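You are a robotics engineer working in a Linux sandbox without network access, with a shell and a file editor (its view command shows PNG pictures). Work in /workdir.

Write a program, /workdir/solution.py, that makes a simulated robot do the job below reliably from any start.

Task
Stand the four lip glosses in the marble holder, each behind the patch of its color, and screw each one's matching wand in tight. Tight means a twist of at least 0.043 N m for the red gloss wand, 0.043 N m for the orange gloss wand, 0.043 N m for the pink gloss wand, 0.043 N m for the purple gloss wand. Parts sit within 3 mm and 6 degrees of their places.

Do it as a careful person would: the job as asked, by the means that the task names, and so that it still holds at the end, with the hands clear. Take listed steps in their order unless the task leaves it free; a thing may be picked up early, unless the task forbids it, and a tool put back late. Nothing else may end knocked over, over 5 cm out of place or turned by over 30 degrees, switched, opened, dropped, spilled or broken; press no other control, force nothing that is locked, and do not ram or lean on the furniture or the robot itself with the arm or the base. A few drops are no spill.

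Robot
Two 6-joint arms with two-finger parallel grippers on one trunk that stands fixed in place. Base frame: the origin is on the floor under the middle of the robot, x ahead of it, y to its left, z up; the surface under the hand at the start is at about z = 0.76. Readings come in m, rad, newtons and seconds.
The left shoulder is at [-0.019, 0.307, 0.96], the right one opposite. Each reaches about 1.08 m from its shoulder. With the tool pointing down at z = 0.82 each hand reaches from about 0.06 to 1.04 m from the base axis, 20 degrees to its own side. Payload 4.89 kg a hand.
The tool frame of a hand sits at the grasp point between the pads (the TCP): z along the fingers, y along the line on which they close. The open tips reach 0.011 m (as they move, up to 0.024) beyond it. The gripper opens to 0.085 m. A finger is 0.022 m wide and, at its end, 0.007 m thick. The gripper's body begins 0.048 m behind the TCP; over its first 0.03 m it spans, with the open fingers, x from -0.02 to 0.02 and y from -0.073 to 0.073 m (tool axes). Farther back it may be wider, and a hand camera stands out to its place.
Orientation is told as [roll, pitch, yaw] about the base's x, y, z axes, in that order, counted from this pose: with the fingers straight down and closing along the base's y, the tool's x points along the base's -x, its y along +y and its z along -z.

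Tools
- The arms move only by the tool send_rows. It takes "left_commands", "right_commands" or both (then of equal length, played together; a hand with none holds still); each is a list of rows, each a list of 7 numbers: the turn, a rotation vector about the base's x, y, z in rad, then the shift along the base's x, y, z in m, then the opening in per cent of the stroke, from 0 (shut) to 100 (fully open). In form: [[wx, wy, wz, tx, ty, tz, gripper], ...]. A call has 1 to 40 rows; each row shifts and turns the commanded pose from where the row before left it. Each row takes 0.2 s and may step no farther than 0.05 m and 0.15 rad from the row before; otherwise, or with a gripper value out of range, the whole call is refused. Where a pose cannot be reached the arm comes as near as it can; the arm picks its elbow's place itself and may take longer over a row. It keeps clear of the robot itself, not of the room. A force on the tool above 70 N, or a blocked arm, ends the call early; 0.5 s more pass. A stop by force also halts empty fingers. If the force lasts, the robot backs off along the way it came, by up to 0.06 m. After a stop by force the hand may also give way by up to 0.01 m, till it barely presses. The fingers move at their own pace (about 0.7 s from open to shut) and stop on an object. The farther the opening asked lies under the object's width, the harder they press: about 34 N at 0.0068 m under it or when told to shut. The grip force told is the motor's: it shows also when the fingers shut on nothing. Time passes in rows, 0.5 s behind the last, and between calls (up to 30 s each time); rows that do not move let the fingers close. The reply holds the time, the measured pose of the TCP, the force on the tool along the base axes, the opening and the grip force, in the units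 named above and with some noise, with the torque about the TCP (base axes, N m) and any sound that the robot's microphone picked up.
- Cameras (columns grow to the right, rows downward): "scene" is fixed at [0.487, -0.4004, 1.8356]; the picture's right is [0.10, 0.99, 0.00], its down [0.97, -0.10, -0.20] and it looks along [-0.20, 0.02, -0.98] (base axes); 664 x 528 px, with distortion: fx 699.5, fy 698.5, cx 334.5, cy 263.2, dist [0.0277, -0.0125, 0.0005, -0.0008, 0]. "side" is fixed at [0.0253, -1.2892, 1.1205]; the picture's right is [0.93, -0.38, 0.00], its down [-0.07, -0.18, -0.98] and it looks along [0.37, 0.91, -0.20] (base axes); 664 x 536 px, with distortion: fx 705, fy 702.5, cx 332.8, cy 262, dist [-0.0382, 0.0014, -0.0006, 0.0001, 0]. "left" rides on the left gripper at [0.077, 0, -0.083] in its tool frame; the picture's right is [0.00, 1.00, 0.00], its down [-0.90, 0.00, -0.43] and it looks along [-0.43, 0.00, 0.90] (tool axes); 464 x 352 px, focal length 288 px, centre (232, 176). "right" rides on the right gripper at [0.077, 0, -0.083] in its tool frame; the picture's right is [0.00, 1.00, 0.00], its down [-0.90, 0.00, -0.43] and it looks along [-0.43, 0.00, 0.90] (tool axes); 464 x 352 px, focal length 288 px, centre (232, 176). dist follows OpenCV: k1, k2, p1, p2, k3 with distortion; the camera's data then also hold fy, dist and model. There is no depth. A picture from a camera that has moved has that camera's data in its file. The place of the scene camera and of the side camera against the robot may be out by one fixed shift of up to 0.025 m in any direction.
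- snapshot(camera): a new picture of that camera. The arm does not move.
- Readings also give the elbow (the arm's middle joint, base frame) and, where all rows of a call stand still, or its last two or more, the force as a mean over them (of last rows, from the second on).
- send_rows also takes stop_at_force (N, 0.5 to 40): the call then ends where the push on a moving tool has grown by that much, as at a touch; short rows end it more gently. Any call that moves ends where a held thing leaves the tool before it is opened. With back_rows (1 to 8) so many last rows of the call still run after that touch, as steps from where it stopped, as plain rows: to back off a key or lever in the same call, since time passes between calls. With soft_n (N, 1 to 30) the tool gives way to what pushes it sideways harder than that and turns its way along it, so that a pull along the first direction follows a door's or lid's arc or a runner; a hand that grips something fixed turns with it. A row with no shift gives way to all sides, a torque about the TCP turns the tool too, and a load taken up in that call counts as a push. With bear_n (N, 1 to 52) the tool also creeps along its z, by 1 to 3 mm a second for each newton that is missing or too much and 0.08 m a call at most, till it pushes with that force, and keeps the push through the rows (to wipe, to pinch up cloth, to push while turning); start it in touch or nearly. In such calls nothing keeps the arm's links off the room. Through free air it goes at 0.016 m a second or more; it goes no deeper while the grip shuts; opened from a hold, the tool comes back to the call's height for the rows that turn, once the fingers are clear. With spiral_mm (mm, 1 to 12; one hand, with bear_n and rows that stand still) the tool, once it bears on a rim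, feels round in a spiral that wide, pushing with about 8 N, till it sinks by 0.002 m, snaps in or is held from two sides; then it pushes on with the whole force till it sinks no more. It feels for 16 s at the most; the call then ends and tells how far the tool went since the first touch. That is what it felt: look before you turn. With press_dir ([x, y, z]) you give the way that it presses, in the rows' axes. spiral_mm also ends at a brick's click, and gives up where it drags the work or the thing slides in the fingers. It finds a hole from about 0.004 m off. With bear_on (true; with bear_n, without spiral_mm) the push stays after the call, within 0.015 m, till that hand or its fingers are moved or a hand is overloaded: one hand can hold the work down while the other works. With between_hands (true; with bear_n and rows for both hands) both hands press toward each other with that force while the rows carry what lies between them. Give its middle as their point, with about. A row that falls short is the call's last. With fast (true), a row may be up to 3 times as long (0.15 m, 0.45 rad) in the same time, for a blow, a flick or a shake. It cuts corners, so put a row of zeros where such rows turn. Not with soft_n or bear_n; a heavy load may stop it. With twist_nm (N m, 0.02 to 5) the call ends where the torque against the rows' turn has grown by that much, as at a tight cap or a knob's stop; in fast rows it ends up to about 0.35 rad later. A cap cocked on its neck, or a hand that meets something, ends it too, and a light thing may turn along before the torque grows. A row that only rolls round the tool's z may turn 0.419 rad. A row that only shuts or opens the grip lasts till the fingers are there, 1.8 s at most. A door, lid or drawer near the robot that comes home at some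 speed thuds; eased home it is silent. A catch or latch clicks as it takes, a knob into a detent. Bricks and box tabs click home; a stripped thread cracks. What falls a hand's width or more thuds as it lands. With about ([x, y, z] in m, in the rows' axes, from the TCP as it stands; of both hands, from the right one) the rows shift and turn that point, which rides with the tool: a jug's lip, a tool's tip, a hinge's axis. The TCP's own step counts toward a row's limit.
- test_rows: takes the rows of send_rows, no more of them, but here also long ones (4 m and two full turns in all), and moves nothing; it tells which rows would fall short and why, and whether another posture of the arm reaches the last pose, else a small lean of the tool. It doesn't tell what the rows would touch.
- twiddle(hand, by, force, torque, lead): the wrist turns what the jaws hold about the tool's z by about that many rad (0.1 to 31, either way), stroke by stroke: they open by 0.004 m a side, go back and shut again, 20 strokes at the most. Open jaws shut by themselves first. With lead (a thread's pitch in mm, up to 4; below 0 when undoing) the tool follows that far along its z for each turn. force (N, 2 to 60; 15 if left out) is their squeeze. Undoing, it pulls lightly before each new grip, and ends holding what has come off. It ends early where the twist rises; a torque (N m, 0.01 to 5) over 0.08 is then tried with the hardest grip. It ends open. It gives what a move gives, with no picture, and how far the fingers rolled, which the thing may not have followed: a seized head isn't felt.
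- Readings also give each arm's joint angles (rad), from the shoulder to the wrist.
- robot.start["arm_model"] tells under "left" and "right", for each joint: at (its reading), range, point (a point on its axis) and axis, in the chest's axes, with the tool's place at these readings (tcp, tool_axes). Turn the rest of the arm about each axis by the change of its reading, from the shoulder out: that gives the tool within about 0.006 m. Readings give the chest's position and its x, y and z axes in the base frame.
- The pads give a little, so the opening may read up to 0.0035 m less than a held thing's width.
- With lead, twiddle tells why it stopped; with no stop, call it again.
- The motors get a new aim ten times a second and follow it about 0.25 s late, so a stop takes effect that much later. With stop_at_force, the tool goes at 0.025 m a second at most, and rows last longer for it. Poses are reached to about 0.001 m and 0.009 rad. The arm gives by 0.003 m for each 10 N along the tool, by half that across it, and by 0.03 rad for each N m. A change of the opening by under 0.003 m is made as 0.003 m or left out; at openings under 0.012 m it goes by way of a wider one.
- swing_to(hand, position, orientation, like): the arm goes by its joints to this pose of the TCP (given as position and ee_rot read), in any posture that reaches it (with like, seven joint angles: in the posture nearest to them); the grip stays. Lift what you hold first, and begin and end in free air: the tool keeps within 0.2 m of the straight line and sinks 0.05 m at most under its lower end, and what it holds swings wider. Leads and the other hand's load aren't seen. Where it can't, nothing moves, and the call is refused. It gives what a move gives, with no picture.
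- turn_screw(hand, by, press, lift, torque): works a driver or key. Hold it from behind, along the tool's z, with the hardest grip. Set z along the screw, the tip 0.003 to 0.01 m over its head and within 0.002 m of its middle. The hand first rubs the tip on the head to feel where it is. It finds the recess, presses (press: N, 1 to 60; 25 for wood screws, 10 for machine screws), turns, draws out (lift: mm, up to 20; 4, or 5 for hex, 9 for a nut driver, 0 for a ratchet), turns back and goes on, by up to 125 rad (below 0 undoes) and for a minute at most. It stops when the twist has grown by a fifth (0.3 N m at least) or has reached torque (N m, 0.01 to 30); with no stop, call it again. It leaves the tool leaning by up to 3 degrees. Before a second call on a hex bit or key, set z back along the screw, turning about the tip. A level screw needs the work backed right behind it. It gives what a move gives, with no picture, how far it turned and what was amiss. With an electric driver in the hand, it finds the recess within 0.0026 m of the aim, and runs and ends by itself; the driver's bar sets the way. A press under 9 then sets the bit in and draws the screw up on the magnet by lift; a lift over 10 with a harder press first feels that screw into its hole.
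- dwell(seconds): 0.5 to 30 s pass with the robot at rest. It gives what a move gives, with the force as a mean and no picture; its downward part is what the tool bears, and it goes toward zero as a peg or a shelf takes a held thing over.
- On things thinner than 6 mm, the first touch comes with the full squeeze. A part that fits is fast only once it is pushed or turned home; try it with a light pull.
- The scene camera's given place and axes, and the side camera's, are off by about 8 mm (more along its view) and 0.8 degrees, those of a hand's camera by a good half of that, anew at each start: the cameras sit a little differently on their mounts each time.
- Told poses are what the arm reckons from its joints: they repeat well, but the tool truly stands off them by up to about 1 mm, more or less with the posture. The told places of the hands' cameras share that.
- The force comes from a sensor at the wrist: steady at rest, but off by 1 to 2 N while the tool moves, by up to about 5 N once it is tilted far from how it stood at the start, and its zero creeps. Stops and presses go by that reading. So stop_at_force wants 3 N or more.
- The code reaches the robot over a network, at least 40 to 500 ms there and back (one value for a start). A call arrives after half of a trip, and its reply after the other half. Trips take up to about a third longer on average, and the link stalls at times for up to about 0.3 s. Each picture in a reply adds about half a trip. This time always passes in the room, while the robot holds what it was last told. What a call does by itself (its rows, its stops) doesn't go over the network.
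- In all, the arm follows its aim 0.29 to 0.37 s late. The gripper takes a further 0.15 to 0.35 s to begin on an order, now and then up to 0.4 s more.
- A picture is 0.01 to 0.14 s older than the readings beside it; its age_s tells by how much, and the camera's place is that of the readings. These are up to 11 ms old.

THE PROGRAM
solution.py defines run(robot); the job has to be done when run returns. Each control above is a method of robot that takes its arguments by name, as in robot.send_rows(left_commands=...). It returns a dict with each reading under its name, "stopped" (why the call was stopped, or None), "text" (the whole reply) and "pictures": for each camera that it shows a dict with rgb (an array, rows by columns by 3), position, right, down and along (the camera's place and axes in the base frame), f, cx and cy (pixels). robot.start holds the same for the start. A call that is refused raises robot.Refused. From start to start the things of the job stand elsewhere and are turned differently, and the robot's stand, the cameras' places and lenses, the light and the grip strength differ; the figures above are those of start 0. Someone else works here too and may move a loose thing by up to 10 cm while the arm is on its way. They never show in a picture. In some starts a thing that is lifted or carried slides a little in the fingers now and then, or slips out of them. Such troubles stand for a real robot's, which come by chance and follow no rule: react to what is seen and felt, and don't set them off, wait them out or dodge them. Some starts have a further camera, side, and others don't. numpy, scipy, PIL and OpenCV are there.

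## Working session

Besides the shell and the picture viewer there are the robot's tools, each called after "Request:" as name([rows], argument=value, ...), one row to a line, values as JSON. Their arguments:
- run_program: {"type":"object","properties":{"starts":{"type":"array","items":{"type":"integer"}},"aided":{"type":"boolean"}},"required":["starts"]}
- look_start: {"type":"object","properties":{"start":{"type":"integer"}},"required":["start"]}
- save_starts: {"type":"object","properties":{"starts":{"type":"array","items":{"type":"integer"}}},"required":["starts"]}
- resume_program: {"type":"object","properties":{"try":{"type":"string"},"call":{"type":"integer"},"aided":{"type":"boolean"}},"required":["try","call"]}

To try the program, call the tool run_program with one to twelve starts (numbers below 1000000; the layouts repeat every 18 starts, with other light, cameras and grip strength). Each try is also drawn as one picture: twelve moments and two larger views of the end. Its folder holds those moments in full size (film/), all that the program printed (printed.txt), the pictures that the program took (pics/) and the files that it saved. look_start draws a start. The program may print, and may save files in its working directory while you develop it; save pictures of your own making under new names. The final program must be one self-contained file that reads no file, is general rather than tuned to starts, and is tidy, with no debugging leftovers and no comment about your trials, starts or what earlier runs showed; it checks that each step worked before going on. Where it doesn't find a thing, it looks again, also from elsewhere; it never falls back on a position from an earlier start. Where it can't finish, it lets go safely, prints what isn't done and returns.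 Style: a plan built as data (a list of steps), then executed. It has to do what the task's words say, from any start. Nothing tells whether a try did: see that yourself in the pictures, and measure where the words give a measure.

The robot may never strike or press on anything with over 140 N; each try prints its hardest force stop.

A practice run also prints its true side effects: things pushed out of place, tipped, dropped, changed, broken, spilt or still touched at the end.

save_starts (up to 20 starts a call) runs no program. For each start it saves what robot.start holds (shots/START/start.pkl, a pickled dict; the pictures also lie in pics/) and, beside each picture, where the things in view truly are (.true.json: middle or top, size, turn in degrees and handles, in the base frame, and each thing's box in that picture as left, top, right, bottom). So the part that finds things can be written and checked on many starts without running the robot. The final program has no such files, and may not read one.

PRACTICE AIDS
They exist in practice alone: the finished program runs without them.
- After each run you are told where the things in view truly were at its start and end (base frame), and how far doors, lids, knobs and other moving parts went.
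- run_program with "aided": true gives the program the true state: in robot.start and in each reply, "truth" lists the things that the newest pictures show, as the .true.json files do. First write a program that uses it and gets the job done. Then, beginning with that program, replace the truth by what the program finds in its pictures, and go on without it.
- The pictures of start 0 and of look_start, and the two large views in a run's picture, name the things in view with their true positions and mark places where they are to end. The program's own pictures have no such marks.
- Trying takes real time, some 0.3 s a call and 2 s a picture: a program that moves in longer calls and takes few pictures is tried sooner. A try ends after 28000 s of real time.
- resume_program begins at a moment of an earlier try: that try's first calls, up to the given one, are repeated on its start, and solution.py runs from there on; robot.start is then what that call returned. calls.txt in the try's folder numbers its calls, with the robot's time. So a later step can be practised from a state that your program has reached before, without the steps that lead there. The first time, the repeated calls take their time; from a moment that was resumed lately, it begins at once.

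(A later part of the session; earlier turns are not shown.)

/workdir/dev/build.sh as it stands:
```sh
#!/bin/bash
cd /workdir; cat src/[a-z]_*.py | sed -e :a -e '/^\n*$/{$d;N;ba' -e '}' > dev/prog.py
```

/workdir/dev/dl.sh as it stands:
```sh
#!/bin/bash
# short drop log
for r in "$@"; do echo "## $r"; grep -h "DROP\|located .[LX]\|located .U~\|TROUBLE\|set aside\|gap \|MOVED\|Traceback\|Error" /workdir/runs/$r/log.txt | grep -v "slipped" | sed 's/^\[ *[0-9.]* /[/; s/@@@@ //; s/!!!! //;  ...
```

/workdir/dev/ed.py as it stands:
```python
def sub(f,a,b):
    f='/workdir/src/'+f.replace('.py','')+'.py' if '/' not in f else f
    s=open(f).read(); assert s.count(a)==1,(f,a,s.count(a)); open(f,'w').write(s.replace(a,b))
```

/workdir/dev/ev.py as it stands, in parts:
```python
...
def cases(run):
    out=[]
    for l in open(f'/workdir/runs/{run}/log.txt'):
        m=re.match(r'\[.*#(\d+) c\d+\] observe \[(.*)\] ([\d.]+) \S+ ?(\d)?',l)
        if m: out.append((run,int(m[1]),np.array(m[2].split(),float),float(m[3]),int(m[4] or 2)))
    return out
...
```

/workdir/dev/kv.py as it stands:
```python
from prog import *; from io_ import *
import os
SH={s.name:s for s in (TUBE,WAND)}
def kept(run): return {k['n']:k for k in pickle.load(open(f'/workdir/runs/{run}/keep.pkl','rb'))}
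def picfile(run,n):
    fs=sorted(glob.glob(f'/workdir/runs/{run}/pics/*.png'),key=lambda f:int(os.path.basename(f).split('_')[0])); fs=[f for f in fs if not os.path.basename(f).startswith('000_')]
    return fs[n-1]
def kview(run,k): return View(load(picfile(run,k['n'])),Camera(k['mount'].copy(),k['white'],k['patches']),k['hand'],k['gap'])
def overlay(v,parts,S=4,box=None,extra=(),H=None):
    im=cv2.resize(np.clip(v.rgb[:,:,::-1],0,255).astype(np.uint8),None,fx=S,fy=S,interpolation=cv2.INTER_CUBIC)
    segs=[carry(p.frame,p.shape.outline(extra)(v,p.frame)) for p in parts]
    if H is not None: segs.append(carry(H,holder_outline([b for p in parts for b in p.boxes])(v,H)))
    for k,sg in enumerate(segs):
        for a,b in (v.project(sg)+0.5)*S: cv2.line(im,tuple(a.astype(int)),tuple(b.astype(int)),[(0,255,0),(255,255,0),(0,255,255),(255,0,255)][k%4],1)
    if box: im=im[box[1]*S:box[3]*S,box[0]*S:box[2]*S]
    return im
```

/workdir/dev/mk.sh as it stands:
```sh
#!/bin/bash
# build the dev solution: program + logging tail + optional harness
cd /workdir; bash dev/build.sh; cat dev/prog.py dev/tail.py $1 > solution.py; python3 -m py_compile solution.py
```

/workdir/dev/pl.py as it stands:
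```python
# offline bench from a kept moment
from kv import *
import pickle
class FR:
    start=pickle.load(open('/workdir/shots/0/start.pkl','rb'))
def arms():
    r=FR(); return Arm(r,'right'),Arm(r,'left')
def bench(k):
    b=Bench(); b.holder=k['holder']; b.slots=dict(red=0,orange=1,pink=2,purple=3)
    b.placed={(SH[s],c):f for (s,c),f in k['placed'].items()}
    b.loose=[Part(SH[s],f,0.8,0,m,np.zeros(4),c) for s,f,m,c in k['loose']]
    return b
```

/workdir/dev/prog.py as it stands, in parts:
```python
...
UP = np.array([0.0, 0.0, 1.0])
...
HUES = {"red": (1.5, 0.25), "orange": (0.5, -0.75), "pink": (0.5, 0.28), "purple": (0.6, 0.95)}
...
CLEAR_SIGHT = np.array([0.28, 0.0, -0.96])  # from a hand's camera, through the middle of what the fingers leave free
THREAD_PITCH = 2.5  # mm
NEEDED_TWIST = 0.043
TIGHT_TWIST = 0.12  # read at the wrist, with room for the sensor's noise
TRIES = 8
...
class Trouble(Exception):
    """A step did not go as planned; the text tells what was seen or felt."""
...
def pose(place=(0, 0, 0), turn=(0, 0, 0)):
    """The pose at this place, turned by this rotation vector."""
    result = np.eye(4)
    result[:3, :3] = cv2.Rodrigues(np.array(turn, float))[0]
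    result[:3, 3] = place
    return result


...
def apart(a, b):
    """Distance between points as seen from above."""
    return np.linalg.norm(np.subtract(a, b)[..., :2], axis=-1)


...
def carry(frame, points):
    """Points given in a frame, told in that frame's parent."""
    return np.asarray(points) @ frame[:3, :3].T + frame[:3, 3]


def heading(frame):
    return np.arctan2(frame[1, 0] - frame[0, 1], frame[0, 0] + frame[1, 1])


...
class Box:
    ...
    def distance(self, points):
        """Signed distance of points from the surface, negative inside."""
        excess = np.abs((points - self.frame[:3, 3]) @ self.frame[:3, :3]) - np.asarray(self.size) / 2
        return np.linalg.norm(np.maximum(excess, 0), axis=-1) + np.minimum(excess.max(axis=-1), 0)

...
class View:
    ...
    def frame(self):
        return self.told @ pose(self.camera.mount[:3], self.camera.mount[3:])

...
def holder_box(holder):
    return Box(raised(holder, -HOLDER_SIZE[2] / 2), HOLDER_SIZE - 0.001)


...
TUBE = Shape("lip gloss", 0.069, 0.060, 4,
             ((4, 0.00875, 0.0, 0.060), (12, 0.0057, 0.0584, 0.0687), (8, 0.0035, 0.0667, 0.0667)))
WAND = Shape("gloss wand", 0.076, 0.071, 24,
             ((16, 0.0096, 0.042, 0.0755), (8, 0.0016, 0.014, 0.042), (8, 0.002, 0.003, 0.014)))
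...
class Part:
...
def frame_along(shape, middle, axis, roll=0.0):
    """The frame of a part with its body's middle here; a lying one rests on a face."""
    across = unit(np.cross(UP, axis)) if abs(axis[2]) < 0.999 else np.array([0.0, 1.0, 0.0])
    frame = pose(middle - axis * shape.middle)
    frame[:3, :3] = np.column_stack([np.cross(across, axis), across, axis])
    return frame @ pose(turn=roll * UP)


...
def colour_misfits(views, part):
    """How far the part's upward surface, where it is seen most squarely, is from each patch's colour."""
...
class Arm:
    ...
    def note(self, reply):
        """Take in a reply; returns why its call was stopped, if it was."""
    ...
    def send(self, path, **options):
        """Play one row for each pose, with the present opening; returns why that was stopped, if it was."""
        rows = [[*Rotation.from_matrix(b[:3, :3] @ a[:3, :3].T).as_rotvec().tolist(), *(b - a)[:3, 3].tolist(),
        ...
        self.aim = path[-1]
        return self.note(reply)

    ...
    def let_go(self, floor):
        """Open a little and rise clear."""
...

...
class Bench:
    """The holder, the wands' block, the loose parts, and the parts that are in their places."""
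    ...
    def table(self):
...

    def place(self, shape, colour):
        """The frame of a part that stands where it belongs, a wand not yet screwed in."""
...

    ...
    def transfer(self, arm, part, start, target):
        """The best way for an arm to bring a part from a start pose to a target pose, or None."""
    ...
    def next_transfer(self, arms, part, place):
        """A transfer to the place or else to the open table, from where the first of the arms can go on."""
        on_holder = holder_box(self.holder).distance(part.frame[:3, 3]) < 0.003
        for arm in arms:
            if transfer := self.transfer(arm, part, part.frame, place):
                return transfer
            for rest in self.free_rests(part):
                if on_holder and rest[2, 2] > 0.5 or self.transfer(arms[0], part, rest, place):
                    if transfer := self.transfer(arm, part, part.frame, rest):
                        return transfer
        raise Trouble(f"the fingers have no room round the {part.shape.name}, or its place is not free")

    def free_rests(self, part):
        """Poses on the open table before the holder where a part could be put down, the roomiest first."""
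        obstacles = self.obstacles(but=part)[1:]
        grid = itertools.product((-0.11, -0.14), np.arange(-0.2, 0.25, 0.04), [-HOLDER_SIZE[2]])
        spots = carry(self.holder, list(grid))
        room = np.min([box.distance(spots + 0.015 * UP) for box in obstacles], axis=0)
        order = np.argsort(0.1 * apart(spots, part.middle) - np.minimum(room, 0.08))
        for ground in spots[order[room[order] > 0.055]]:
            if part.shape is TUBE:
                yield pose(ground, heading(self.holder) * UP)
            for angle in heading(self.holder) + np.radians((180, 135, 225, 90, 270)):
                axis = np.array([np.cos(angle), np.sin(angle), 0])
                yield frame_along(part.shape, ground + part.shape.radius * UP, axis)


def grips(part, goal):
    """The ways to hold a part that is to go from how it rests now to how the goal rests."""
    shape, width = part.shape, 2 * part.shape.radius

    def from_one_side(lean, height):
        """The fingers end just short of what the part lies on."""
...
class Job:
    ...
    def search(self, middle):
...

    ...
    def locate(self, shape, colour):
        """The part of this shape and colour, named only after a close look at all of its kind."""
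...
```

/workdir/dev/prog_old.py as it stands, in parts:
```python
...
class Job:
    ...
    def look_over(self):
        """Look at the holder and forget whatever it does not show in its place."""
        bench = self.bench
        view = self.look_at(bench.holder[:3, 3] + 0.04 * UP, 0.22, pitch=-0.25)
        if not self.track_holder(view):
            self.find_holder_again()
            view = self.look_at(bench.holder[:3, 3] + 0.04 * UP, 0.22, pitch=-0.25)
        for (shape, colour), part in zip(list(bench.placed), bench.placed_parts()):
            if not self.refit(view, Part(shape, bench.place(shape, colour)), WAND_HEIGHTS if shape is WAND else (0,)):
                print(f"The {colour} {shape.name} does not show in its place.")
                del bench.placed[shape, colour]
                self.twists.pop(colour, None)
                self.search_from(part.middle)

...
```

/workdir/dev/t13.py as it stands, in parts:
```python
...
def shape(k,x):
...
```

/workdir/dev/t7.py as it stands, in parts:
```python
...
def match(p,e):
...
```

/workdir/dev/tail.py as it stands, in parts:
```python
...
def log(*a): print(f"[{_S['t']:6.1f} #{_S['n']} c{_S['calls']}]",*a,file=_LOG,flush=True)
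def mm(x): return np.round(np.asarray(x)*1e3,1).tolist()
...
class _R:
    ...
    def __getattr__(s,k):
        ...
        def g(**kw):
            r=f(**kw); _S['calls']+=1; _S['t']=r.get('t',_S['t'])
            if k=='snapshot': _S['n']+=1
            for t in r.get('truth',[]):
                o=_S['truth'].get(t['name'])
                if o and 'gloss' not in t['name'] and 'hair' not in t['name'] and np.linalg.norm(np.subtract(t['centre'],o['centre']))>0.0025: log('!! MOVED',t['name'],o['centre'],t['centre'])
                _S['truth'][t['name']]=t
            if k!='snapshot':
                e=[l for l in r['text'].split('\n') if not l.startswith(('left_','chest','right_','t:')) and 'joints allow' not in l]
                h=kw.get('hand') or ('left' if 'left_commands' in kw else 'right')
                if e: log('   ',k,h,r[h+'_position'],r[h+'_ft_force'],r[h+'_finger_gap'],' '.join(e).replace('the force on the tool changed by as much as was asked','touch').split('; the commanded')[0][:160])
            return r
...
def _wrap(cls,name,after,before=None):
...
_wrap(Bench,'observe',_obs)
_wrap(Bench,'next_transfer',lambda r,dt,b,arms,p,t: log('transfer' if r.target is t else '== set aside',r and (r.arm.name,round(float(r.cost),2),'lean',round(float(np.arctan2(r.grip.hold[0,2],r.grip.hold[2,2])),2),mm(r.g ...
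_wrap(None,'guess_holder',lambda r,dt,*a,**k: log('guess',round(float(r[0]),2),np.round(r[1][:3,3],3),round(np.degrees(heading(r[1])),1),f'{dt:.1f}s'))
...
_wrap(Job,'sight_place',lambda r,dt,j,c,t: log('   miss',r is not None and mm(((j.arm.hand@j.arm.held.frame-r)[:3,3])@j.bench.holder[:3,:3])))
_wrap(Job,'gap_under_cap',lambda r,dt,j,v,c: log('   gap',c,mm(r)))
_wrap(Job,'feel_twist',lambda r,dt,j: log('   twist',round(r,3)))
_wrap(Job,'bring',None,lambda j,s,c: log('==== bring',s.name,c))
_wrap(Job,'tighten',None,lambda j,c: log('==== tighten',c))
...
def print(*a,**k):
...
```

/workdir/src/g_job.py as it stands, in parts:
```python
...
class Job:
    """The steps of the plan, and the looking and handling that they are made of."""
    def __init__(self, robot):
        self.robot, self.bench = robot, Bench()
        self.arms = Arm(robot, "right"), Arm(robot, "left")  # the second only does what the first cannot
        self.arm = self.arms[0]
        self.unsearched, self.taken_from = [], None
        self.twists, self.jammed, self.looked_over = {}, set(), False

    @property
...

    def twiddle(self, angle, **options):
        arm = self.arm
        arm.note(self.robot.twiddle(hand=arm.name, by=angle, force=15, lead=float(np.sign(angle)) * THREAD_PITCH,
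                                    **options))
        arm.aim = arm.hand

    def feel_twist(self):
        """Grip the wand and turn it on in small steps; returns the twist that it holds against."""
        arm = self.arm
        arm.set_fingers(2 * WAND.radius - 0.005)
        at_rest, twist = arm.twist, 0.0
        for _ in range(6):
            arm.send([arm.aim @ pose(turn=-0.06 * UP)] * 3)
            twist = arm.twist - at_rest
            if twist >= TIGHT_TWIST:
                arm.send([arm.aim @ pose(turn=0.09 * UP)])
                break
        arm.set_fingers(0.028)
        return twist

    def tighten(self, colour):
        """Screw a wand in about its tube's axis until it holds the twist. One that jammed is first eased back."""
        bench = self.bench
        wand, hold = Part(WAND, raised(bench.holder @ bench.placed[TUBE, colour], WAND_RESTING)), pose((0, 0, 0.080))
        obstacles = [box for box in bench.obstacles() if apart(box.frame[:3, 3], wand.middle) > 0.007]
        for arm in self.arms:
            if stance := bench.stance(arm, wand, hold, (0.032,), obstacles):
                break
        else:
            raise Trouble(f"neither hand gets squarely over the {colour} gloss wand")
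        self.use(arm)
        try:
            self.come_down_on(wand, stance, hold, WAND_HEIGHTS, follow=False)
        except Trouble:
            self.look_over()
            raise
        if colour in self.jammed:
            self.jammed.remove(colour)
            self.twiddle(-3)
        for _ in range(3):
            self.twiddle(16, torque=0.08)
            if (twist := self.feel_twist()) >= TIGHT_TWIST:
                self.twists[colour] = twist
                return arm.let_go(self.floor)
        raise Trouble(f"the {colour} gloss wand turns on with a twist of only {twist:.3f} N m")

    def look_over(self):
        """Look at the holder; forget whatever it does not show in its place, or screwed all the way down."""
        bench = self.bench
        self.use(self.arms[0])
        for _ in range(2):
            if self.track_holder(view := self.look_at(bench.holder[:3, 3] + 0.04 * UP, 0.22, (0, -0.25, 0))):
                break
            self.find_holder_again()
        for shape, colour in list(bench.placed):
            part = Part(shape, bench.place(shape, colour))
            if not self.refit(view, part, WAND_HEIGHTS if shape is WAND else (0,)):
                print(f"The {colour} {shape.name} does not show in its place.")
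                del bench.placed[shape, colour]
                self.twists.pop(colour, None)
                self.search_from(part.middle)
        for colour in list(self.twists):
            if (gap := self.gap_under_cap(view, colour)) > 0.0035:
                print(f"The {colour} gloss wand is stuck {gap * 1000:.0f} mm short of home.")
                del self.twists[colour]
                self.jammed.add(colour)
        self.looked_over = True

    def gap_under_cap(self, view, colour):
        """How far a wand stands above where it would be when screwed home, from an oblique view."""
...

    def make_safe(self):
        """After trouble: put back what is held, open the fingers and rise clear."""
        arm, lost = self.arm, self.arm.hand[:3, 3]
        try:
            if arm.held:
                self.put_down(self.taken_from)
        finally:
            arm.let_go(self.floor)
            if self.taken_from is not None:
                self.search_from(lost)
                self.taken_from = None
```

```bash
cd /workdir/dev; python3 - <<'E'
from ed import sub
sub('f_bench','''        """A transfer to the place or else to the open table, from where the first of the arms can go on."""
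        on_holder = holder_box(self.holder).distance(part.frame[:3, 3]) < 0.003
        for arm in arms:
            if transfer := self.transfer(arm, part, part.frame, place):
                return transfer
            for rest in self.free_rests(part):
                if on_holder and rest[2, 2] > 0.5 or self.transfer(arms[0], part, rest, place):
                    if transfer := self.transfer(arm, part, part.frame, rest):
                        return transfer
        raise Trouble(f"the fingers have no room round the {part.shape.name}, or its place is not free")

    def free_rests(self, part):
        """Poses on the open table before the holder where a part could be put down, the roomiest first."""
''','''        """A transfer to the place or else to the open table, from where the first of the arms can go on.

        A tube that a leaning hand cannot bring to its pocket is first stood up on the table.
        """
        def targets():
            yield place
            for spot in spots:
                yield from standing(spot) if on_holder else ()
                yield from (rest for rest in standing(spot) + lying(spot) if self.transfer(arms[0], part, rest, place))
            for spot in spots:
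                yield from (rest for rest in lying(spot)
                            if any(self.transfer(arms[0], part, rest, upright) for upright in standing(spot)))

        def standing(spot):
            return [pose(spot, (yaw + turn) * UP) for turn in (0, np.pi / 4) if part.shape is TUBE]

        def lying(spot):
            return [frame_along(part.shape, spot + part.shape.radius * UP, np.array([np.cos(angle), np.sin(angle), 0]))
                    for angle in yaw + np.radians((180, 135, 225, 90, 270))]

        spots, yaw = self.free_spots(part), heading(self.holder)
        on_holder = holder_box(self.holder).distance(part.frame[:3, 3]) < 0.003
        for arm in arms:
            for target in targets():
                if transfer := self.transfer(arm, part, part.frame, target):
                    return transfer
        raise Trouble(f"the fingers have no room round the {part.shape.name}, or its place is not free")

    def free_spots(self, part):
        """Points on the open table before the holder where a part could be put down, the roomiest first."""
''')
sub('f_bench','''        for ground in spots[order[room[order] > 0.055]]:
            if part.shape is TUBE:
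                yield pose(ground, heading(self.holder) * UP)
            for angle in heading(self.holder) + np.radians((180, 135, 225, 90, 270)):
                axis = np.array([np.cos(angle), np.sin(angle), 0])
                yield frame_along(part.shape, ground + part.shape.radius * UP, axis)
''','''        return spots[order[room[order] > 0.055]][:8]
''')
E
bash build.sh; timeout 570 python3 pt.py 30 2>&1 | cut -c1-260 | head -70
```

```text
table Counter({('glo', 'rr'): 45, ('lip', 'rr'): 37, ('glo', 'r'): 33, ('lip', 'r'): 22, ('lip', 'FAIL'): 14, ('lip', 'rrr'): 4, ('glo', 'FAIL'): 2, ('glo', 'lr'): 1})
near Counter({('glo', 'rr'): 35, ('lip', 'rr'): 28, ('glo', 'r'): 5, ('lip', 'r'): 5, ('glo', 'lr'): 3, ('lip', 'rrr'): 2, ('lip', 'FAIL'): 2, ('glo', 'FAIL'): 2, ('lip', 'lr'): 1})
top Counter({('glo', 'rr'): 40, ('lip', 'rr'): 24, ('lip', 'r'): 15, ('glo', 'r'): 9, ('glo', 'FAIL'): 1})
lean Counter({('glo', 'rr'): 41, ('lip', 'rr'): 41, ('lip', 'rrr'): 3, ('lip', 'FAIL'): 3, ('glo', 'lr'): 2})
noview 0 cpu max 14.4 layouts 14
0 16 lip gloss 3 table [0.162, -0.199, -0.027] [-0.19, -0.98, 0.0] ['FAIL'] True 2.1
1 15 lip gloss 3 table [0.18, 0.136, -0.027] [-0.18, -0.98, 0.0] ['FAIL'] True 3.5
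2 1 lip gloss 3 table [0.176, -0.277, -0.027] [0.87, 0.48, 0.0] ['FAIL'] True 3.0
2 21 lip gloss 2 near [0.073, -0.123, -0.027] [0.07, 1.0, 0.0] ['FAIL'] True 5.4
4 3 lip gloss 2 table [0.167, 0.115, -0.027] [-0.32, -0.95, 0.0] ['FAIL'] True 6.5
4 10 gloss wand 3 near [-0.001, -0.115, -0.026] [-0.88, -0.47, 0.0] ['FAIL'] True 10.8
6 4 lip gloss 1 table [0.189, 0.243, -0.027] [-0.42, -0.91, 0.0] ['FAIL'] True 6.1
6 25 lip gloss 0 near [0.025, -0.111, -0.027] [-1.0, 0.1, 0.0] ['FAIL'] True 4.3
7 8 gloss wand 2 top [0.028, 0.04, 0.01] [0.62, -0.78, 0.0] ['FAIL'] True 7.8
7 23 lip gloss 1 table [0.189, -0.223, -0.027] [-0.16, 0.99, 0.0] ['FAIL'] True 4.6
10 3 lip gloss 2 table [0.077, -0.294, -0.027] [0.94, -0.33, 0.0] ['FAIL'] True 5.0
10 17 gloss wand 1 table [0.113, -0.158, -0.026] [-0.44, -0.9, 0.0] ['FAIL'] True 10.4
11 23 gloss wand 0 near [0.007, -0.114, -0.026] [0.98, 0.19, 0.0] ['FAIL'] True 14.4
14 17 lip gloss 1 table [0.164, 0.064, -0.027] [-0.02, -1.0, 0.0] ['FAIL'] True 7.1
15 17 lip gloss 1 lean [0.052, 0.072, -0.005] [-0.42, 0.14, 0.9] ['FAIL'] True 3.8
15 23 lip gloss 1 lean [0.048, -0.005, 0.003] [0.4, -0.05, -0.91] ['FAIL'] True 2.6
15 27 lip gloss 2 table [0.182, -0.168, -0.027] [-0.85, -0.53, 0.0] ['FAIL'] True 2.9
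16 10 lip gloss 3 table [0.19, 0.117, -0.027] [0.32, -0.95, 0.0] ['FAIL'] True 6.6
16 20 lip gloss 1 table [0.189, -0.011, -0.027] [-0.07, 1.0, 0.0] ['FAIL'] True 5.1
17 15 gloss wand 2 table [0.019, -0.236, -0.026] [0.91, -0.42, 0.0] ['FAIL'] True 7.5
17 19 lip gloss 2 table [0.08, -0.254, -0.027] [-0.18, -0.98, 0.0] ['FAIL'] True 2.9
17 23 lip gloss 1 table [0.183, -0.06, -0.027] [0.33, 0.94, 0.0] ['FAIL'] True 4.5
17 24 lip gloss 3 lean [0.052, 0.025, -0.005] [-0.45, 0.05, 0.89] ['FAIL'] True 2.8
17 29 lip gloss 1 table [0.119, -0.189, -0.027] [-0.54, -0.84, 0.0] ['FAIL'] True 3.0
```

```bash
cd /workdir/dev; python3 - <<'E'
from ed import sub
sub('g_job','''        for _ in range(3):
            part = self.locate(shape, colour)''','''        for _ in range(4):
            part = self.locate(shape, colour)''')
E
cat > shift.py <<'E'

# ================= DEV: practice "moved things" made by shifting what the program believes
_SH=dict(rng=np.random.default_rng(int(_time.time()*1000)%2**31),done=set())
def _rand(about,turn=0.4,lo=0.02):
    r=_SH['rng']; a=r.uniform(0,2*np.pi); d=r.uniform(lo,0.1)*np.array([np.cos(a),np.sin(a),0])
    return pose(about+d,r.uniform(-turn,turn)*UP)@pose(-about)
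_nt=Bench.next_transfer
def _n(b,arms,part,place):
    key=(part.shape.name,_S.get('colour')); r=_SH['rng']
    if key not in _SH['done'] and r.random()<0.45:
        _SH['done'].add(key)
        for _ in range(200):
            M=_rand(part.middle,lo=0.004)
            group=[part] if part.shape is TUBE else [p for p in b.loose if p.shape is WAND]
            mids=np.array([carry(M,p.middle) for p in group])
            if holder_box(b.holder).distance(mids).min()>0.05 and mids[:,0].min()>0.31 and all(apart(mids,o.middle).min()>0.04 for o in b.loose if o not in group): break
        log('@@@@ SHIFT',key,mm(carry(M,part.middle)-part.middle))
        for p in group: p.frame=M@p.frame
        if part.shape is WAND and b.block: b.block=Box(M@b.block.frame,b.block.size)
    _SH['done'].add(key)
    return _nt(b,arms,part,place)
Bench.next_transfer=_n
def _hs(j,tag,p):
    if tag not in _SH['done'] and _SH['rng'].random()<p:
        M=_rand(j.bench.holder[:3,3],0.3,0.004); log('@@@@ SHIFT holder',tag,mm(carry(M,j.bench.holder[:3,3])-j.bench.holder[:3,3]),round(float(heading(M)),2)); j.bench.holder=M@j.bench.holder
    _SH['done'].add(tag)
_wrap(Job,'bring',None,lambda j,s,c: _S.update(colour=c))
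_wrap(Job,'insert',None,lambda j,c,st: _hs(j,('ins',j.arm.held.shape.name,c),0.3))
_wrap(Job,'tighten',None,lambda j,c: _hs(j,('scr',c),0.2))
E
sed -i 's/grep -h "DROP/grep -h "SHIFT\\|PRINT The [a-z ]* \\(not\\|stuck\\)\\|DROP/' dl.sh; cd ..; bash dev/mk.sh dev/shift.py
```

```text
(no output)
```

Request:
run_program(starts=[12,13,14], aided=true)

```text
start 12: the program ran to its end; ended at 810 s after 311 calls; force stops 0; side effects: none; picture: runs/019_start12/film.png
truly, at the start (base frame, m): red lip gloss middle [0.503, 0.094, 0.794], turned -102.0 degrees; orange lip gloss middle [0.528, 0.178, 0.794], turned 40.0 degrees; pink lip gloss middle [0.684, 0.221, 0.794], turned -86.0 degrees; purple lip gloss middle [0.541, 0.086, 0.794], turned -58.0 degrees; red gloss wand middle [0.672, -0.209, 0.808], turned -62.0 degrees; orange gloss wand middle [0.598, -0.249, 0.808], turned -62.0 degrees; pink gloss wand middle [0.709, -0.189, 0.808], turned -62.0 degrees; purple gloss wand middle [0.635, -0.229, 0.808], turned -62.0 degrees; mirror head middle [0.978, -0.366, 1.088], turned to 0.0 degrees (shut 0.0, open 180.0); wand block middle [0.653, -0.219, 0.786], turned -62.0 degrees; mirror light knob middle [0.912, -0.371, 0.79], turned to 0.0 degrees (shut 0.0, open 120.0); swatch card middle [0.765, -0.56, 0.76], turned -84.0 degrees; paper tissue middle [0.867, -0.467, 0.762], its own corners [[0.809, -0.402, 0.762], [0.781, -0.491, 0.76], [0.924, -0.536, 0.76], [0.952, -0.44, 0.76]], 99% lying open
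truly, at the end (base frame, m): red lip gloss middle [0.654, 0.029, 0.805], turned -90.0 degrees; orange lip gloss middle [0.654, -0.017, 0.805], turned 0.0 degrees; pink lip gloss middle [0.654, -0.063, 0.804], turned -91.0 degrees; purple lip gloss middle [0.654, -0.11, 0.805], turned -90.0 degrees; red gloss wand middle [0.654, 0.029, 0.826], turned -122.0 degrees; orange gloss wand middle [0.654, -0.017, 0.826], turned -15.0 degrees; pink gloss wand middle [0.654, -0.063, 0.826], turned -17.0 degrees; purple gloss wand middle [0.654, -0.11, 0.826], turned -1.0 degrees
truly, parts that move: mirror head turns from 0 (shut) to 180 (open) degrees: 0 at the start, 0 to 0 on the way, 0 at the end; mirror light knob turns from 0 (shut) to 120 (open) degrees: 0 at the start, 0 to 0 on the way, 0 at the end; silver hair clip arm turns from 0 (shut) to 24 (open) degrees: -0 at the start, -0 to -0 on the way, -0 at the end; gold hair clip arm turns from 0 (shut) to 24 (open) degrees: -0 at the start, -0 to -0 on the way, -0 at the end
The holder is not where it was; looking for it.
The holder is not where it was; looking for it.
The holder is not where it was; looking for it.
All steps are done.

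start 13: the program ran to its end; ended at 817 s after 307 calls; force stops 0; side effects: none; picture: runs/019_start13/film.png
truly, at the start (base frame, m): red lip gloss middle [0.649, 0.004, 0.794], turned -46.0 degrees; orange lip gloss middle [0.56, 0.039, 0.794], turned -29.0 degrees; pink lip gloss middle [0.568, -0.083, 0.794], turned 108.0 degrees; purple lip gloss middle [0.628, -0.041, 0.794], turned -46.0 degrees; red gloss wand middle [0.884, -0.169, 0.808], turned -53.0 degrees; orange gloss wand middle [0.817, -0.22, 0.808], turned -53.0 degrees; pink gloss wand middle [0.918, -0.144, 0.808], turned -53.0 degrees; purple gloss wand middle [0.851, -0.195, 0.808], turned -53.0 degrees; face cloth middle [0.631, 0.418, 0.763], its own corners [[0.441, 0.406, 0.764], [0.635, 0.233, 0.763], [0.812, 0.427, 0.763], [0.619, 0.6, 0.765]], 100% lying open; brush washing bowl middle [0.806, 0.255, 0.786], turned -45.0 degrees
truly, at the end (base frame, m): red lip gloss middle [0.725, -0.012, 0.805], turned -45.0 degrees; orange lip gloss middle [0.757, -0.044, 0.805], turned -45.0 degrees; pink lip gloss middle [0.79, -0.077, 0.805], turned 135.0 degrees; purple lip gloss middle [0.822, -0.109, 0.805], turned -45.0 degrees; red gloss wand middle [0.725, -0.012, 0.826], turned -52.0 degrees; orange gloss wand middle [0.757, -0.044, 0.826], turned -9.0 degrees; pink gloss wand middle [0.79, -0.077, 0.826], turned -11.0 degrees; purple gloss wand middle [0.822, -0.109, 0.826], turned -3.0 degrees; face cloth middle [0.631, 0.418, 0.763], its own corners [[0.441, 0.406, 0.764], [0.635, 0.233, 0.763], [0.812, 0.427, 0.763], [0.619, 0.6, 0.765]], 100% lying open
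truly, parts that move: silver hair clip arm turns from 0 (shut) to 24 (open) degrees: -0 at the start, -0 to -0 on the way, -0 at the end; gold hair clip arm turns from 0 (shut) to 24 (open) degrees: -0 at the start, -0 to -0 on the way, -0 at the end; mirror light knob turns from 0 (shut) to 120 (open) degrees: 0 at the start, 0 to 0 on the way, 0 at the end
All steps are done.

start 14: the program ran to its end; ended at 768 s after 306 calls; force stops 0; side effects: none; picture: runs/019_start14/film.png
truly, at the start (base frame, m): red lip gloss middle [0.613, -0.339, 0.794], turned -69.0 degrees; orange lip gloss middle [0.606, -0.212, 0.794], turned -10.0 degrees; pink lip gloss middle [0.613, -0.266, 0.794], turned 9.0 degrees; purple lip gloss middle [0.389, -0.351, 0.794], turned -97.0 degrees; red gloss wand middle [0.491, -0.65, 0.808], turned -60.0 degrees; orange gloss wand middle [0.418, -0.692, 0.808], turned -60.0 degrees; pink gloss wand middle [0.527, -0.63, 0.808], turned -60.0 degrees; purple gloss wand middle [0.454, -0.671, 0.808], turned -60.0 degrees; wand block middle [0.473, -0.661, 0.786], turned -60.0 degrees; face cloth middle [0.792, -0.001, 0.763], its own corners [[0.649, 0.125, 0.764], [0.663, -0.134, 0.763], [0.926, -0.123, 0.763], [0.911, 0.136, 0.765]], 100% lying open; brush washing bowl middle [0.8, -0.24, 0.786], turned -90.0 degrees
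truly, at the end (base frame, m): red lip gloss middle [0.554, -0.371, 0.805], turned -90.0 degrees; orange lip gloss middle [0.554, -0.417, 0.805], turned 0.0 degrees; pink lip gloss middle [0.553, -0.462, 0.805], turned 0.0 degrees; purple lip gloss middle [0.554, -0.509, 0.804], turned -91.0 degrees; red gloss wand middle [0.554, -0.371, 0.826], turned -58.0 degrees; orange gloss wand middle [0.554, -0.417, 0.826], turned -10.0 degrees; pink gloss wand middle [0.553, -0.462, 0.826], turned -16.0 degrees; purple gloss wand middle [0.554, -0.509, 0.826], turned -113.0 degrees; wand block middle [0.473, -0.661, 0.786], turned -60.0 degrees
truly, parts that move: silver hair clip arm turns from 0 (shut) to 24 (open) degrees: -0 at the start, -0 to -0 on the way, -0 at the end; gold hair clip arm turns from 0 (shut) to 24 (open) degrees: -0 at the start, -0 to -0 on the way, -0 at the end; mirror light knob turns from 0 (shut) to 120 (open) degrees: 0 at the start, 0 to 0 on the way, 0 at the end; palette lid turns from 0 (shut) to 135 (open) degrees: -0 at the start, -0 to -0 on the way, -0 at the end
The holder is not where it was; looking for it.
The holder is not where it was; looking for it.
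The holder is not where it was; looking for it.
The holder is not where it was; looking for it.
All steps are done.
```

```bash
cd /workdir; N=50 bash dev/dl.sh 019_start12 019_start13 019_start14 | cut -c1-150
```

```text
## 019_start12
[#20 c43] SHIFT holder ('ins', 'T', 'red') [-5.0, 97.7, 0.0] 0.26
[#21 c45] PRINT The holder is not where it was; looking for it.
[#25 c57] SHIFT ('T', 'orange') [-13.7, 9.7, 0.0]
[#26 c59] TROUBLE the T is not where it was seen
[#29 c70] SHIFT holder ('ins', 'T', 'orange') [93.3, -9.3, 0.0] -0.06
[#30 c72] PRINT The holder is not where it was; looking for it.
[#36 c88] SHIFT ('T', 'pink') [-77.0, -18.3, 0.0]
[#37 c90] TROUBLE the T is not where it was seen
[#59 c150] SHIFT ('W', 'red') [33.0, -7.7, 0.0]
[#60 c152] TROUBLE the W is not where it was seen
[#71 c179] SHIFT holder ('ins', 'W', 'red') [-26.3, -85.2, 0.0] -0.18
[#72 c181] PRINT The holder is not where it was; looking for it.
[#83 c234] SHIFT ('W', 'pink') [-92.1, 1.0, 0.0]
[#84 c236] TROUBLE the W is not where it was seen
[#94 c275] TROUBLE the W is not where it was seen
[#102 c310]    gap red 2.6
[#102 c310]    gap orange 0.5
[#102 c310]    gap pink 0.8
[#102 c310]    gap purple 0.0
## 019_start13
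[#19 c38] SHIFT ('T', 'red') [-58.8, -21.5, 0.0]
[#20 c40] TROUBLE the T is not where it was seen
[#28 c65] SHIFT ('T', 'orange') [59.5, -21.0, 0.0]
[#29 c67] TROUBLE the T is not where it was seen
[#37 c92] SHIFT ('T', 'pink') [-20.6, 9.4, 0.0]
[#38 c94] TROUBLE the T is not where it was seen
[#45 c117] SHIFT ('T', 'purple') [2.2, 51.8, 0.0]
[#46 c119] TROUBLE the T is not where it was seen
[#63 c162] SHIFT ('W', 'red') [39.2, -51.6, 0.0]
[#64 c164] TROUBLE the W is not where it was seen
[#81 c216] TROUBLE the W is not where it was seen
[#101 c306]    gap red 2.4
[#101 c306]    gap orange -0.5
[#101 c306]    gap pink -1.6
[#101 c306]    gap purple 1.8
## 019_start14
[#20 c43] SHIFT holder ('ins', 'T', 'red') [-82.6, 22.2, 0.0] -0.03
[#21 c45] PRINT The holder is not where it was; looking for it.
[#26 c62] SHIFT holder ('ins', 'T', 'orange') [40.7, 88.0, 0.0] -0.13
[#27 c64] PRINT The holder is not where it was; looking for it.
[#35 c91] SHIFT ('T', 'purple') [12.8, 80.0, 0.0]
[#36 c93] TROUBLE the T is not where it was seen
[#43 c112] SHIFT holder ('ins', 'T', 'purple') [-14.4, -49.1, 0.0] -0.27
[#44 c114] PRINT The holder is not where it was; looking for it.
[#56 c142] SHIFT ('W', 'red') [2.3, -23.5, 0.0]
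[#57 c144] TROUBLE the W is not where it was seen
[#64 c163] SHIFT holder ('ins', 'W', 'red') [1.1, 60.7, 0.0] 0.2
[#65 c165] PRINT The holder is not where it was; looking for it.
[#70 c189] SHIFT ('W', 'orange') [-21.4, 18.3, 0.0]
[#71 c191] TROUBLE the W is not where it was seen
[#83 c234] TROUBLE the W is not where it was seen
[#90 c267] SHIFT ('W', 'purple') [12.4, -4.3, 0.0]
[#91 c269] TROUBLE the W is not where it was seen
[#100 c305]    gap red 1.1
[#100 c305]    gap orange 1.3
[#100 c305]    gap pink -1.2
[#100 c305]    gap purple -1.5
```

```bash
cd /workdir/dev; cat > cc.py <<'E'
from kv import *
import re,sys
rows=[]
for run in sys.argv[1:]:
    try: K=kept(run)
    except Exception: continue
    L=open(f'/workdir/runs/{run}/log.txt').read().split('\n'); cur=None; arm=False
    for l in L:
        m=re.search(r'==== bring (lip gloss|gloss wand) (\w+)',l)
        if m: cur=m.groups()
        if '] transfer' in l or 'set aside' in l: arm=True; continue
        m=re.match(r'\[.*#(\d+) c\d+\]    refit (lip gloss|gloss wand) ([\d.]+) \[(.*)\]',l)
        if m and arm:
            arm=False; k=K[int(m[1])]; v=kview(run,k); sh=SH[cur[0]]
            ps=[Part(SH[s],f) for s,f,*_ in k['loose'] if s==cur[0]]
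            p=min(ps,key=lambda p:apart(carry(p.frame,sh.grip_height*UP),k['hand'][:3,3])); p.frame=pose(np.array(m[4].split(','),float)/1e3)@p.frame
            mf=colour_misfits([v],p); i=list(HUES).index(cur[1])
            rows.append((run,int(m[1]),cur,p.upright,mf,i))
for up in (True,False):
  for s in ('lip gloss','gloss wand'):
    R=[r for r in rows if r[3]==up and r[2][0]==s]
    if not R: continue
    mg=np.array([np.delete(r[4],r[5]).min()-r[4][r[5]] for r in R])
    print(up,s,len(R),'margin pct',np.round(np.percentile(mg,[0,2,5,25,50]),2),[(r[0],r[1],r[2][1],np.round(r[4],2).tolist()) for r,m in zip(R,mg) if m<0.05][:6])
E
python3 cc.py $(cd ../runs; ls -d 01[3-9]_*)
```

```text
Traceback (most recent call last):
  File "/workdir/dev/cc.py", line 16, in <module>
    p=min(ps,key=lambda p:apart(carry(p.frame,sh.grip_height*UP),k['hand'][:3,3])); p.frame=pose(np.array(m[4].split(','),float)/1e3)@p.frame
ValueError: min() iterable argument is empty
```

```bash
cd /workdir/dev; sed -i 's/^            p=min(ps/            if not ps: continue\n            p=min(ps/' cc.py; sed -i "s/        if m: cur=m.groups()/        if m: cur=m.groups(); arm=False\n        if '==== tighten' in l or 'TROUBLE' in l: arm=False/" cc.py; python3 cc.py $(cd ../runs; ls -d 01[3-9]_*)
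```

```text
True lip gloss 93 margin pct [-0.16 -0.04  0.05  0.28  0.47] [('016_start3', 29, 'pink', [0.44, 0.77, 0.57, 0.68]), ('016_start7', 28, 'pink', [0.57, 0.91, 0.59, 0.62]), ('017_start3', 33, 'pink', [0.46, 0.75, 0.61, 0.72]), ('017_start7', 45, 'pink', [0.58, 0.91, 0.58, 0.62])]
True gloss wand 72 margin pct [-0.09 -0.03  0.07  0.3   0.47] [('015_start2', 57, 'orange', [1.01, 0.42, 0.45, 0.99]), ('018_start11', 53, 'orange', [1.04, 0.47, 0.39, 0.99]), ('018_start11', 100, 'orange', [1.35, 0.53, 0.56, 1.13]), ('018_start8', 63, 'orange', [0.99, 0.46, 0.37, 1.03])]
False lip gloss 20 margin pct [-0.19  0.06  0.45  0.59  0.67] [('018_start5', 31, 'orange', [1.27, 0.57, 0.38, 1.1])]
False gloss wand 34 margin pct [-0.03  0.02  0.09  0.32  0.54] [('018_start11', 120, 'orange', [1.17, 0.42, 0.46, 1.14]), ('018_start5', 127, 'purple', [1.08, 1.14, 0.38, 0.41])]
```

```bash
cd /workdir/runs; grep -h "twiddle" 01[5-9]_*/log.txt | head -3 | cut -c1-330; grep -h "twiddle" 01[3-9]_*/log.txt | grep -o "[a-z ]* -\?[0-9.]* rad" | grep -o "\-\?[0-9.]* rad" | sort -n | awk '{printf "%s ",$1}'; echo; grep -h " gap " 01[5-9]_*/log.txt | awk '{print $NF}' | sort -n | tr '\n' ' '; echo; grep -h "twist [0-9]" 01[3-9]_*/log.txt | grep -v PRINT | awk '{print $NF}' | sort -n | tr '\n' ' '
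```

```text
[1445.9 #363 c814]     twiddle right [0.5042, -0.3725, 0.8705] [0.3, -0.9, 0.7] 0.0293 fingers rolled: 12.741 strokes: 7 stopped: the twist at the wrist rose to the torque asked for
[ 482.1 #86 c243]     twiddle right [0.7245, 0.1287, 0.8695] [-0.1, -1.0, 0.1] 0.0292 fingers rolled: 12.811 strokes: 7 stopped: the twist at the wrist rose to the torque asked for
[ 596.3 #92 c273]     twiddle right [0.7582, 0.0963, 0.8695] [-0.6, -0.2, 0.4] 0.0292 fingers rolled: 15.132 strokes: 8 stopped: the twist at the wrist rose to the torque asked for

-2.4 -1.6 -1.6 -1.5 -1.2 -1.2 -0.9 -0.8 -0.7 -0.5 -0.5 -0.0 0.0 0.0 0.4 0.5 0.6 0.7 0.8 0.8 0.8 0.9 1.0 1.1 1.1 1.2 1.2 1.2 1.3 1.3 1.3 1.7 1.8 2.0 2.2 2.4 2.4 2.6 2.7 
0.12 0.13 0.14 0.14 0.15 0.15 0.15 0.15 0.16 0.16 0.16 0.16 0.16 0.16 0.17 0.17 0.17 0.17 0.17 0.17 0.17 0.18 0.18 0.18 0.18 0.19 0.19 0.19 0.2 0.2 0.2 0.2 0.2 0.2 0.21 0.21 0.21 0.21 0.21 0.22 0.22 0.22 0.23 0.23 0.24 0.24 0.24 0.24 0.24 0.24 0.25 0.25 0.25 0.25 0.26 
```

```bash
cd /workdir/runs; grep -h "twiddle" 01[3-9]_*/log.txt | sed 's/.*right \[[^,]*, [^,]*, \([0-9.]*\)\].*rolled: \([-0-9.]*\) strokes: \([0-9]*\) stopped: \(.\{0,25\}\).*/\2 \1 \4/' | sort -n | awk '{printf "%s/%s/%s  ",$1,$2,$4}'; echo; grep -h "twiddle" 01[3-9]_*/log.txt | sed 's/.*stopped: //' | sort | uniq -c; sed -n '/==== tighten/,+12p' 019_start14/log.txt | head -24 | cut -c1-170; head -c 1500 019_start14/calls.txt | tail -5
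```

```text
[/658.2/c290]  [/771.6/c312]  11.659/0.8685/twist  11.659/0.8693/twist  11.659/0.8698/twist  11.746/0.8691/twist  11.798/0.8691/twist  11.798/0.87/twist  11.798/0.8705/twist  12.025/0.8705/twist  12.287/0.8709/twist  12.357/0.871/twist  12.357/0.8712/twist  12.497/0.8693/twist  12.497/0.8703/twist  12.497/0.8716/twist  12.514/0.8688/twist  12.514/0.8701/twist  12.514/0.8705/twist  12.514/0.8707/twist  12.514/0.871/twist  12.549/0.8699/twist  12.549/0.8703/twist  12.549/0.8704/twist  12.584/0.8715/twist  12.619/0.8707/twist  12.636/0.8706/twist  12.654/0.8697/twist  12.671/0.869/twist  12.671/0.8702/twist  12.671/0.8702/twist  12.671/0.8708/twist  12.689/0.8699/twist  12.689/0.8701/twist  12.689/0.8703/twist  12.706/0.8705/twist  12.706/0.8705/twist  12.723/0.8693/twist  12.723/0.8701/twist  12.723/0.8702/twist  12.741/0.8699/twist  12.741/0.8701/twist  12.741/0.8705/twist  12.741/0.8705/twist  12.758/0.8706/twist  12.776/0.871/twist  12.793/0.8702/twist  12.811/0.8689/twist  12.811/0.8695/twist  12.811/0.8702/twist  12.828/0.8698/twist  13.003/0.8641/twist  14.923/0.8702/twist  15.132/0.8695/twist  15.656/0.8694/twist  
     55 the twist at the wrist rose to the torque asked for
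[ 312.8 #69 c177] ==== tighten red
[ 315.1 #70 c179]    refit gloss wand 0.76 [-0.7, -1.1, 0.0]
[ 380.7 #70 c182]     twiddle right [0.5541, -0.372, 0.871] [0.1, 0.2, 0.1] 0.0289 fingers rolled: 12.776 strokes: 7 stopped: the twist at the wrist rose to the torque as
[ 388.4 #70 c187]    twist 0.2
[ 391.4 #70 c189] ==== bring gloss wand orange
[ 391.4 #70 c189] @@@@ SHIFT ('gloss wand', 'orange') [-21.4, 18.3, 0.0]
[ 391.4 #70 c189] transfer ('right', 0.07, 'lean', 0.0, [0.0, 0.0, 71.0], 19.2, 38.2, 0.01, 0.06) 0.0s
[ 394.7 #71 c191]    refit gloss wand 0.22 None
[ 394.7 #71 c191] !!!! TROUBLE the gloss wand is not where it was seen
[ 394.7 #71 c191] PRINT Could not yet put the orange gloss wand into its lip gloss: the gloss wand is not where it was seen.
[ 398.0 #71 c193] ==== bring gloss wand orange
[ 403.6 #73 c197] observe [ 0.391 -0.674  0.83 ] 0.07 1.8s 2
[ 410.9 #75 c201] observe [ 0.418 -0.692  0.83 ] 0.07 0.4s 2
[ 444.3 #81 c220] ==== tighten orange
[ 447.9 #82 c222]    refit gloss wand 0.66 [0.2, -1.1, 0.0]
[ 512.8 #82 c225]     twiddle right [0.5544, -0.4181, 0.8707] [-0.3, 1.1, 0.2] 0.0289 fingers rolled: 12.619 strokes: 7 stopped: the twist at the wrist rose to the torque
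[ 520.4 #82 c230]    twist 0.25
[ 523.4 #82 c232] ==== bring gloss wand pink
[ 523.4 #82 c232] transfer ('right', 0.07, 'lean', 0.0, [0.0, 0.0, 71.0], 19.2, 38.2, 0.01, 0.06) 0.0s
[ 526.1 #83 c234]    refit gloss wand 0.26 None
[ 526.1 #83 c234] !!!! TROUBLE the gloss wand is not where it was seen
[ 526.1 #83 c234] PRINT Could not yet put the pink gloss wand into its lip gloss: the gloss wand is not where it was seen.
[ 529.3 #83 c236] ==== bring gloss wand pink
[ 534.7 #85 c240] observe [ 0.511 -0.619  0.83 ] 0.07 1.9s 2
72 131.4 s send_rows
73 133.8 s send_rows
74 135.6 s send_rows
75 137.1 s send_rows
76 137.3 s snapshot
```

```bash
cd /workdir/dev; grep -l crack ../runs/*/log.txt; python3 - <<'E'
from ed import sub
sub('g_job','''        self.twists, self.jammed, self.looked_over = {}, set(), False
''','''        self.twists, self.looked_over = {}, False
''')
sub('g_job','''    def twiddle(self, angle, **options):
        arm = self.arm
        arm.note(self.robot.twiddle(hand=arm.name, by=angle, force=15, lead=float(np.sign(angle)) * THREAD_PITCH,
                                    **options))
        arm.aim = arm.hand
''','''    def twiddle(self, angle, torque):
        """Turn the wand between the fingers until it resists with this torque; returns how far that went."""
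        arm, lead = self.arm, float(np.copysign(THREAD_PITCH, angle))
        arm.note(reply := self.robot.twiddle(hand=arm.name, by=angle, force=15, lead=lead, torque=torque))
        arm.aim = arm.hand
        return abs(reply["fingers rolled"])
''')
sub('g_job','''        for _ in range(6):
            arm.send([arm.aim @ pose(turn=-0.06 * UP)] * 3)
''','''        for _ in range(10):
            arm.send([arm.aim @ pose(turn=-0.035 * UP)] * 3)
''')
sub('g_job','''        """Screw a wand in about its tube's axis until it holds the twist. One that jammed is first eased back."""''',
'''        """Screw a wand in about its tube's axis, all the way down its thread, until it holds the twist."""''')
sub('g_job','''        if colour in self.jammed:
            self.jammed.remove(colour)
            self.twiddle(-3)
        for _ in range(3):
            self.twiddle(16, torque=0.08)
            if (twist := self.feel_twist()) >= TIGHT_TWIST:
                self.twists[colour] = twist
                return arm.let_go(self.floor)
        raise Trouble(f"the {colour} gloss wand turns on with a twist of only {twist:.3f} N m")
''','''        turned = 0.0
        for _ in range(3):
            turned += self.twiddle(1.3 * THREAD_TURN, 0.08)
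            if (twist := self.feel_twist()) < TIGHT_TWIST:
                continue
            if turned > 0.6 * THREAD_TURN:
                self.twists[colour] = twist
                return arm.let_go(self.floor)
            # Tight so soon, it may be cocked on the neck: undo it and start the thread anew.
            self.twiddle(-THREAD_TURN, 0.3)
            turned = 0.0
        raise Trouble(f"the {colour} gloss wand does not screw down tight")
''')
s=open('/workdir/src/g_job.py').read()
a=s.index('        for colour in list(self.twists):\n'); b=s.index('        self.looked_over = True\n\n    def gap_under_cap')
c=s.index('    def make_safe')
s=s[:a]+'        self.looked_over = True\n\n'+s[c:]
s=s.replace('forget whatever it does not show in its place, or screwed all the way down.','forget whatever it does not show in its place.')
open('/workdir/src/g_job.py','w').write(s)
sub('a_head','''THREAD_PITCH = 2.5  # mm
''','''THREAD_PITCH = 2.5  # mm
THREAD_TURN = 4 * np.pi  # from resting to screwed home
''')
sub('/workdir/dev/tail.py','''_wrap(Job,'gap_under_cap',lambda r,dt,j,v,c: log('   gap',c,mm(r)))
''','')
sub('/workdir/dev/tail.py','''_wrap(Job,'feel_twist',lambda r,dt,j: log('   twist',round(r,3)))
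''','''_wrap(Job,'feel_twist',lambda r,dt,j: log('   twist',round(r,3),_S['tw']),lambda j: _S.update(tw=[]))
_wrap(Arm,'note',lambda r,dt,a,rep: _S.setdefault('tw',[]).append(a.twist))
''')
sub('/workdir/dev/tail.py','''            if k!='snapshot':
''','''            if k=='twiddle' and not _S.get('keys'): _S['keys']=1; log('KEYS',[x for x in r if not x.startswith(('left','right'))])
            if k!='snapshot':
''')
E
cat > twice.py <<'E'

# ================= DEV: tighten some wands twice, to practise the undo path
_tg=Job.tighten
def _t2(j,c):
    _tg(j,c)
    if c in('red','pink'): log('@@@@ AGAIN'); j.twists.pop(c); _tg(j,c)
Job.tighten=_t2
E
cd ..; bash dev/mk.sh dev/twice.py
```

```text
(no output)
```

Request:
run_program(starts=[15], aided=true)

```text
start 15: the program ran to its end; ended at 2692 s after 716 calls; force stops 0; side effects: none; picture: runs/020_start15/film.png
truly, at the start (base frame, m): red lip gloss middle [0.686, 0.188, 0.794], turned -21.0 degrees; orange lip gloss middle [0.49, 0.076, 0.794], turned -58.0 degrees; pink lip gloss middle [0.577, 0.17, 0.794], turned -52.0 degrees; purple lip gloss middle [0.566, -0.026, 0.794], turned -31.0 degrees; red gloss wand middle [0.883, -0.183, 0.808], turned -47.0 degrees; orange gloss wand middle [0.822, -0.241, 0.808], turned -47.0 degrees; pink gloss wand middle [0.913, -0.154, 0.808], turned -47.0 degrees; purple gloss wand middle [0.852, -0.212, 0.808], turned -47.0 degrees; wand block middle [0.868, -0.197, 0.786], turned -47.0 degrees; marble holder middle [0.764, 0.0, 0.778], turned -45.0 degrees; brush washing bowl middle [0.806, 0.325, 0.786], turned -45.0 degrees; face cloth middle [0.631, 0.488, 0.763], its own corners [[0.441, 0.477, 0.764], [0.635, 0.303, 0.763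], [0.812, 0.497, 0.763], [0.619, 0.67, 0.765]], 100% lying open
truly, at the end (base frame, m): red lip gloss middle [0.725, 0.059, 0.805], turned -47.0 degrees; orange lip gloss middle [0.757, 0.026, 0.805], turned -45.0 degrees; pink lip gloss middle [0.79, -0.006, 0.805], turned -46.0 degrees; purple lip gloss middle [0.822, -0.039, 0.805], turned -45.0 degrees; red gloss wand middle [0.725, 0.059, 0.827], turned 82.0 degrees; orange gloss wand middle [0.757, 0.026, 0.826], turned 4.0 degrees; pink gloss wand middle [0.79, -0.006, 0.828], turned -127.0 degrees; purple gloss wand middle [0.822, -0.039, 0.826], turned -81.0 degrees; face cloth middle [0.631, 0.488, 0.763], its own corners [[0.441, 0.477, 0.764], [0.635, 0.303, 0.763], [0.812, 0.497, 0.763], [0.619, 0.67, 0.765]], 100% lying open
truly, parts that move: silver hair clip arm turns from 0 (shut) to 24 (open) degrees: -0 at the start, -0 to -0 on the way, -0 at the end; gold hair clip arm turns from 0 (shut) to 24 (open) degrees: -0 at the start, -0 to -0 on the way, -0 at the end; mirror light knob turns from 0 (shut) to 120 (open) degrees: 0 at the start, 0 to 0 on the way, 0 at the end
Not done: screw the red gloss wand in tight; screw the pink gloss wand in tight.
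```

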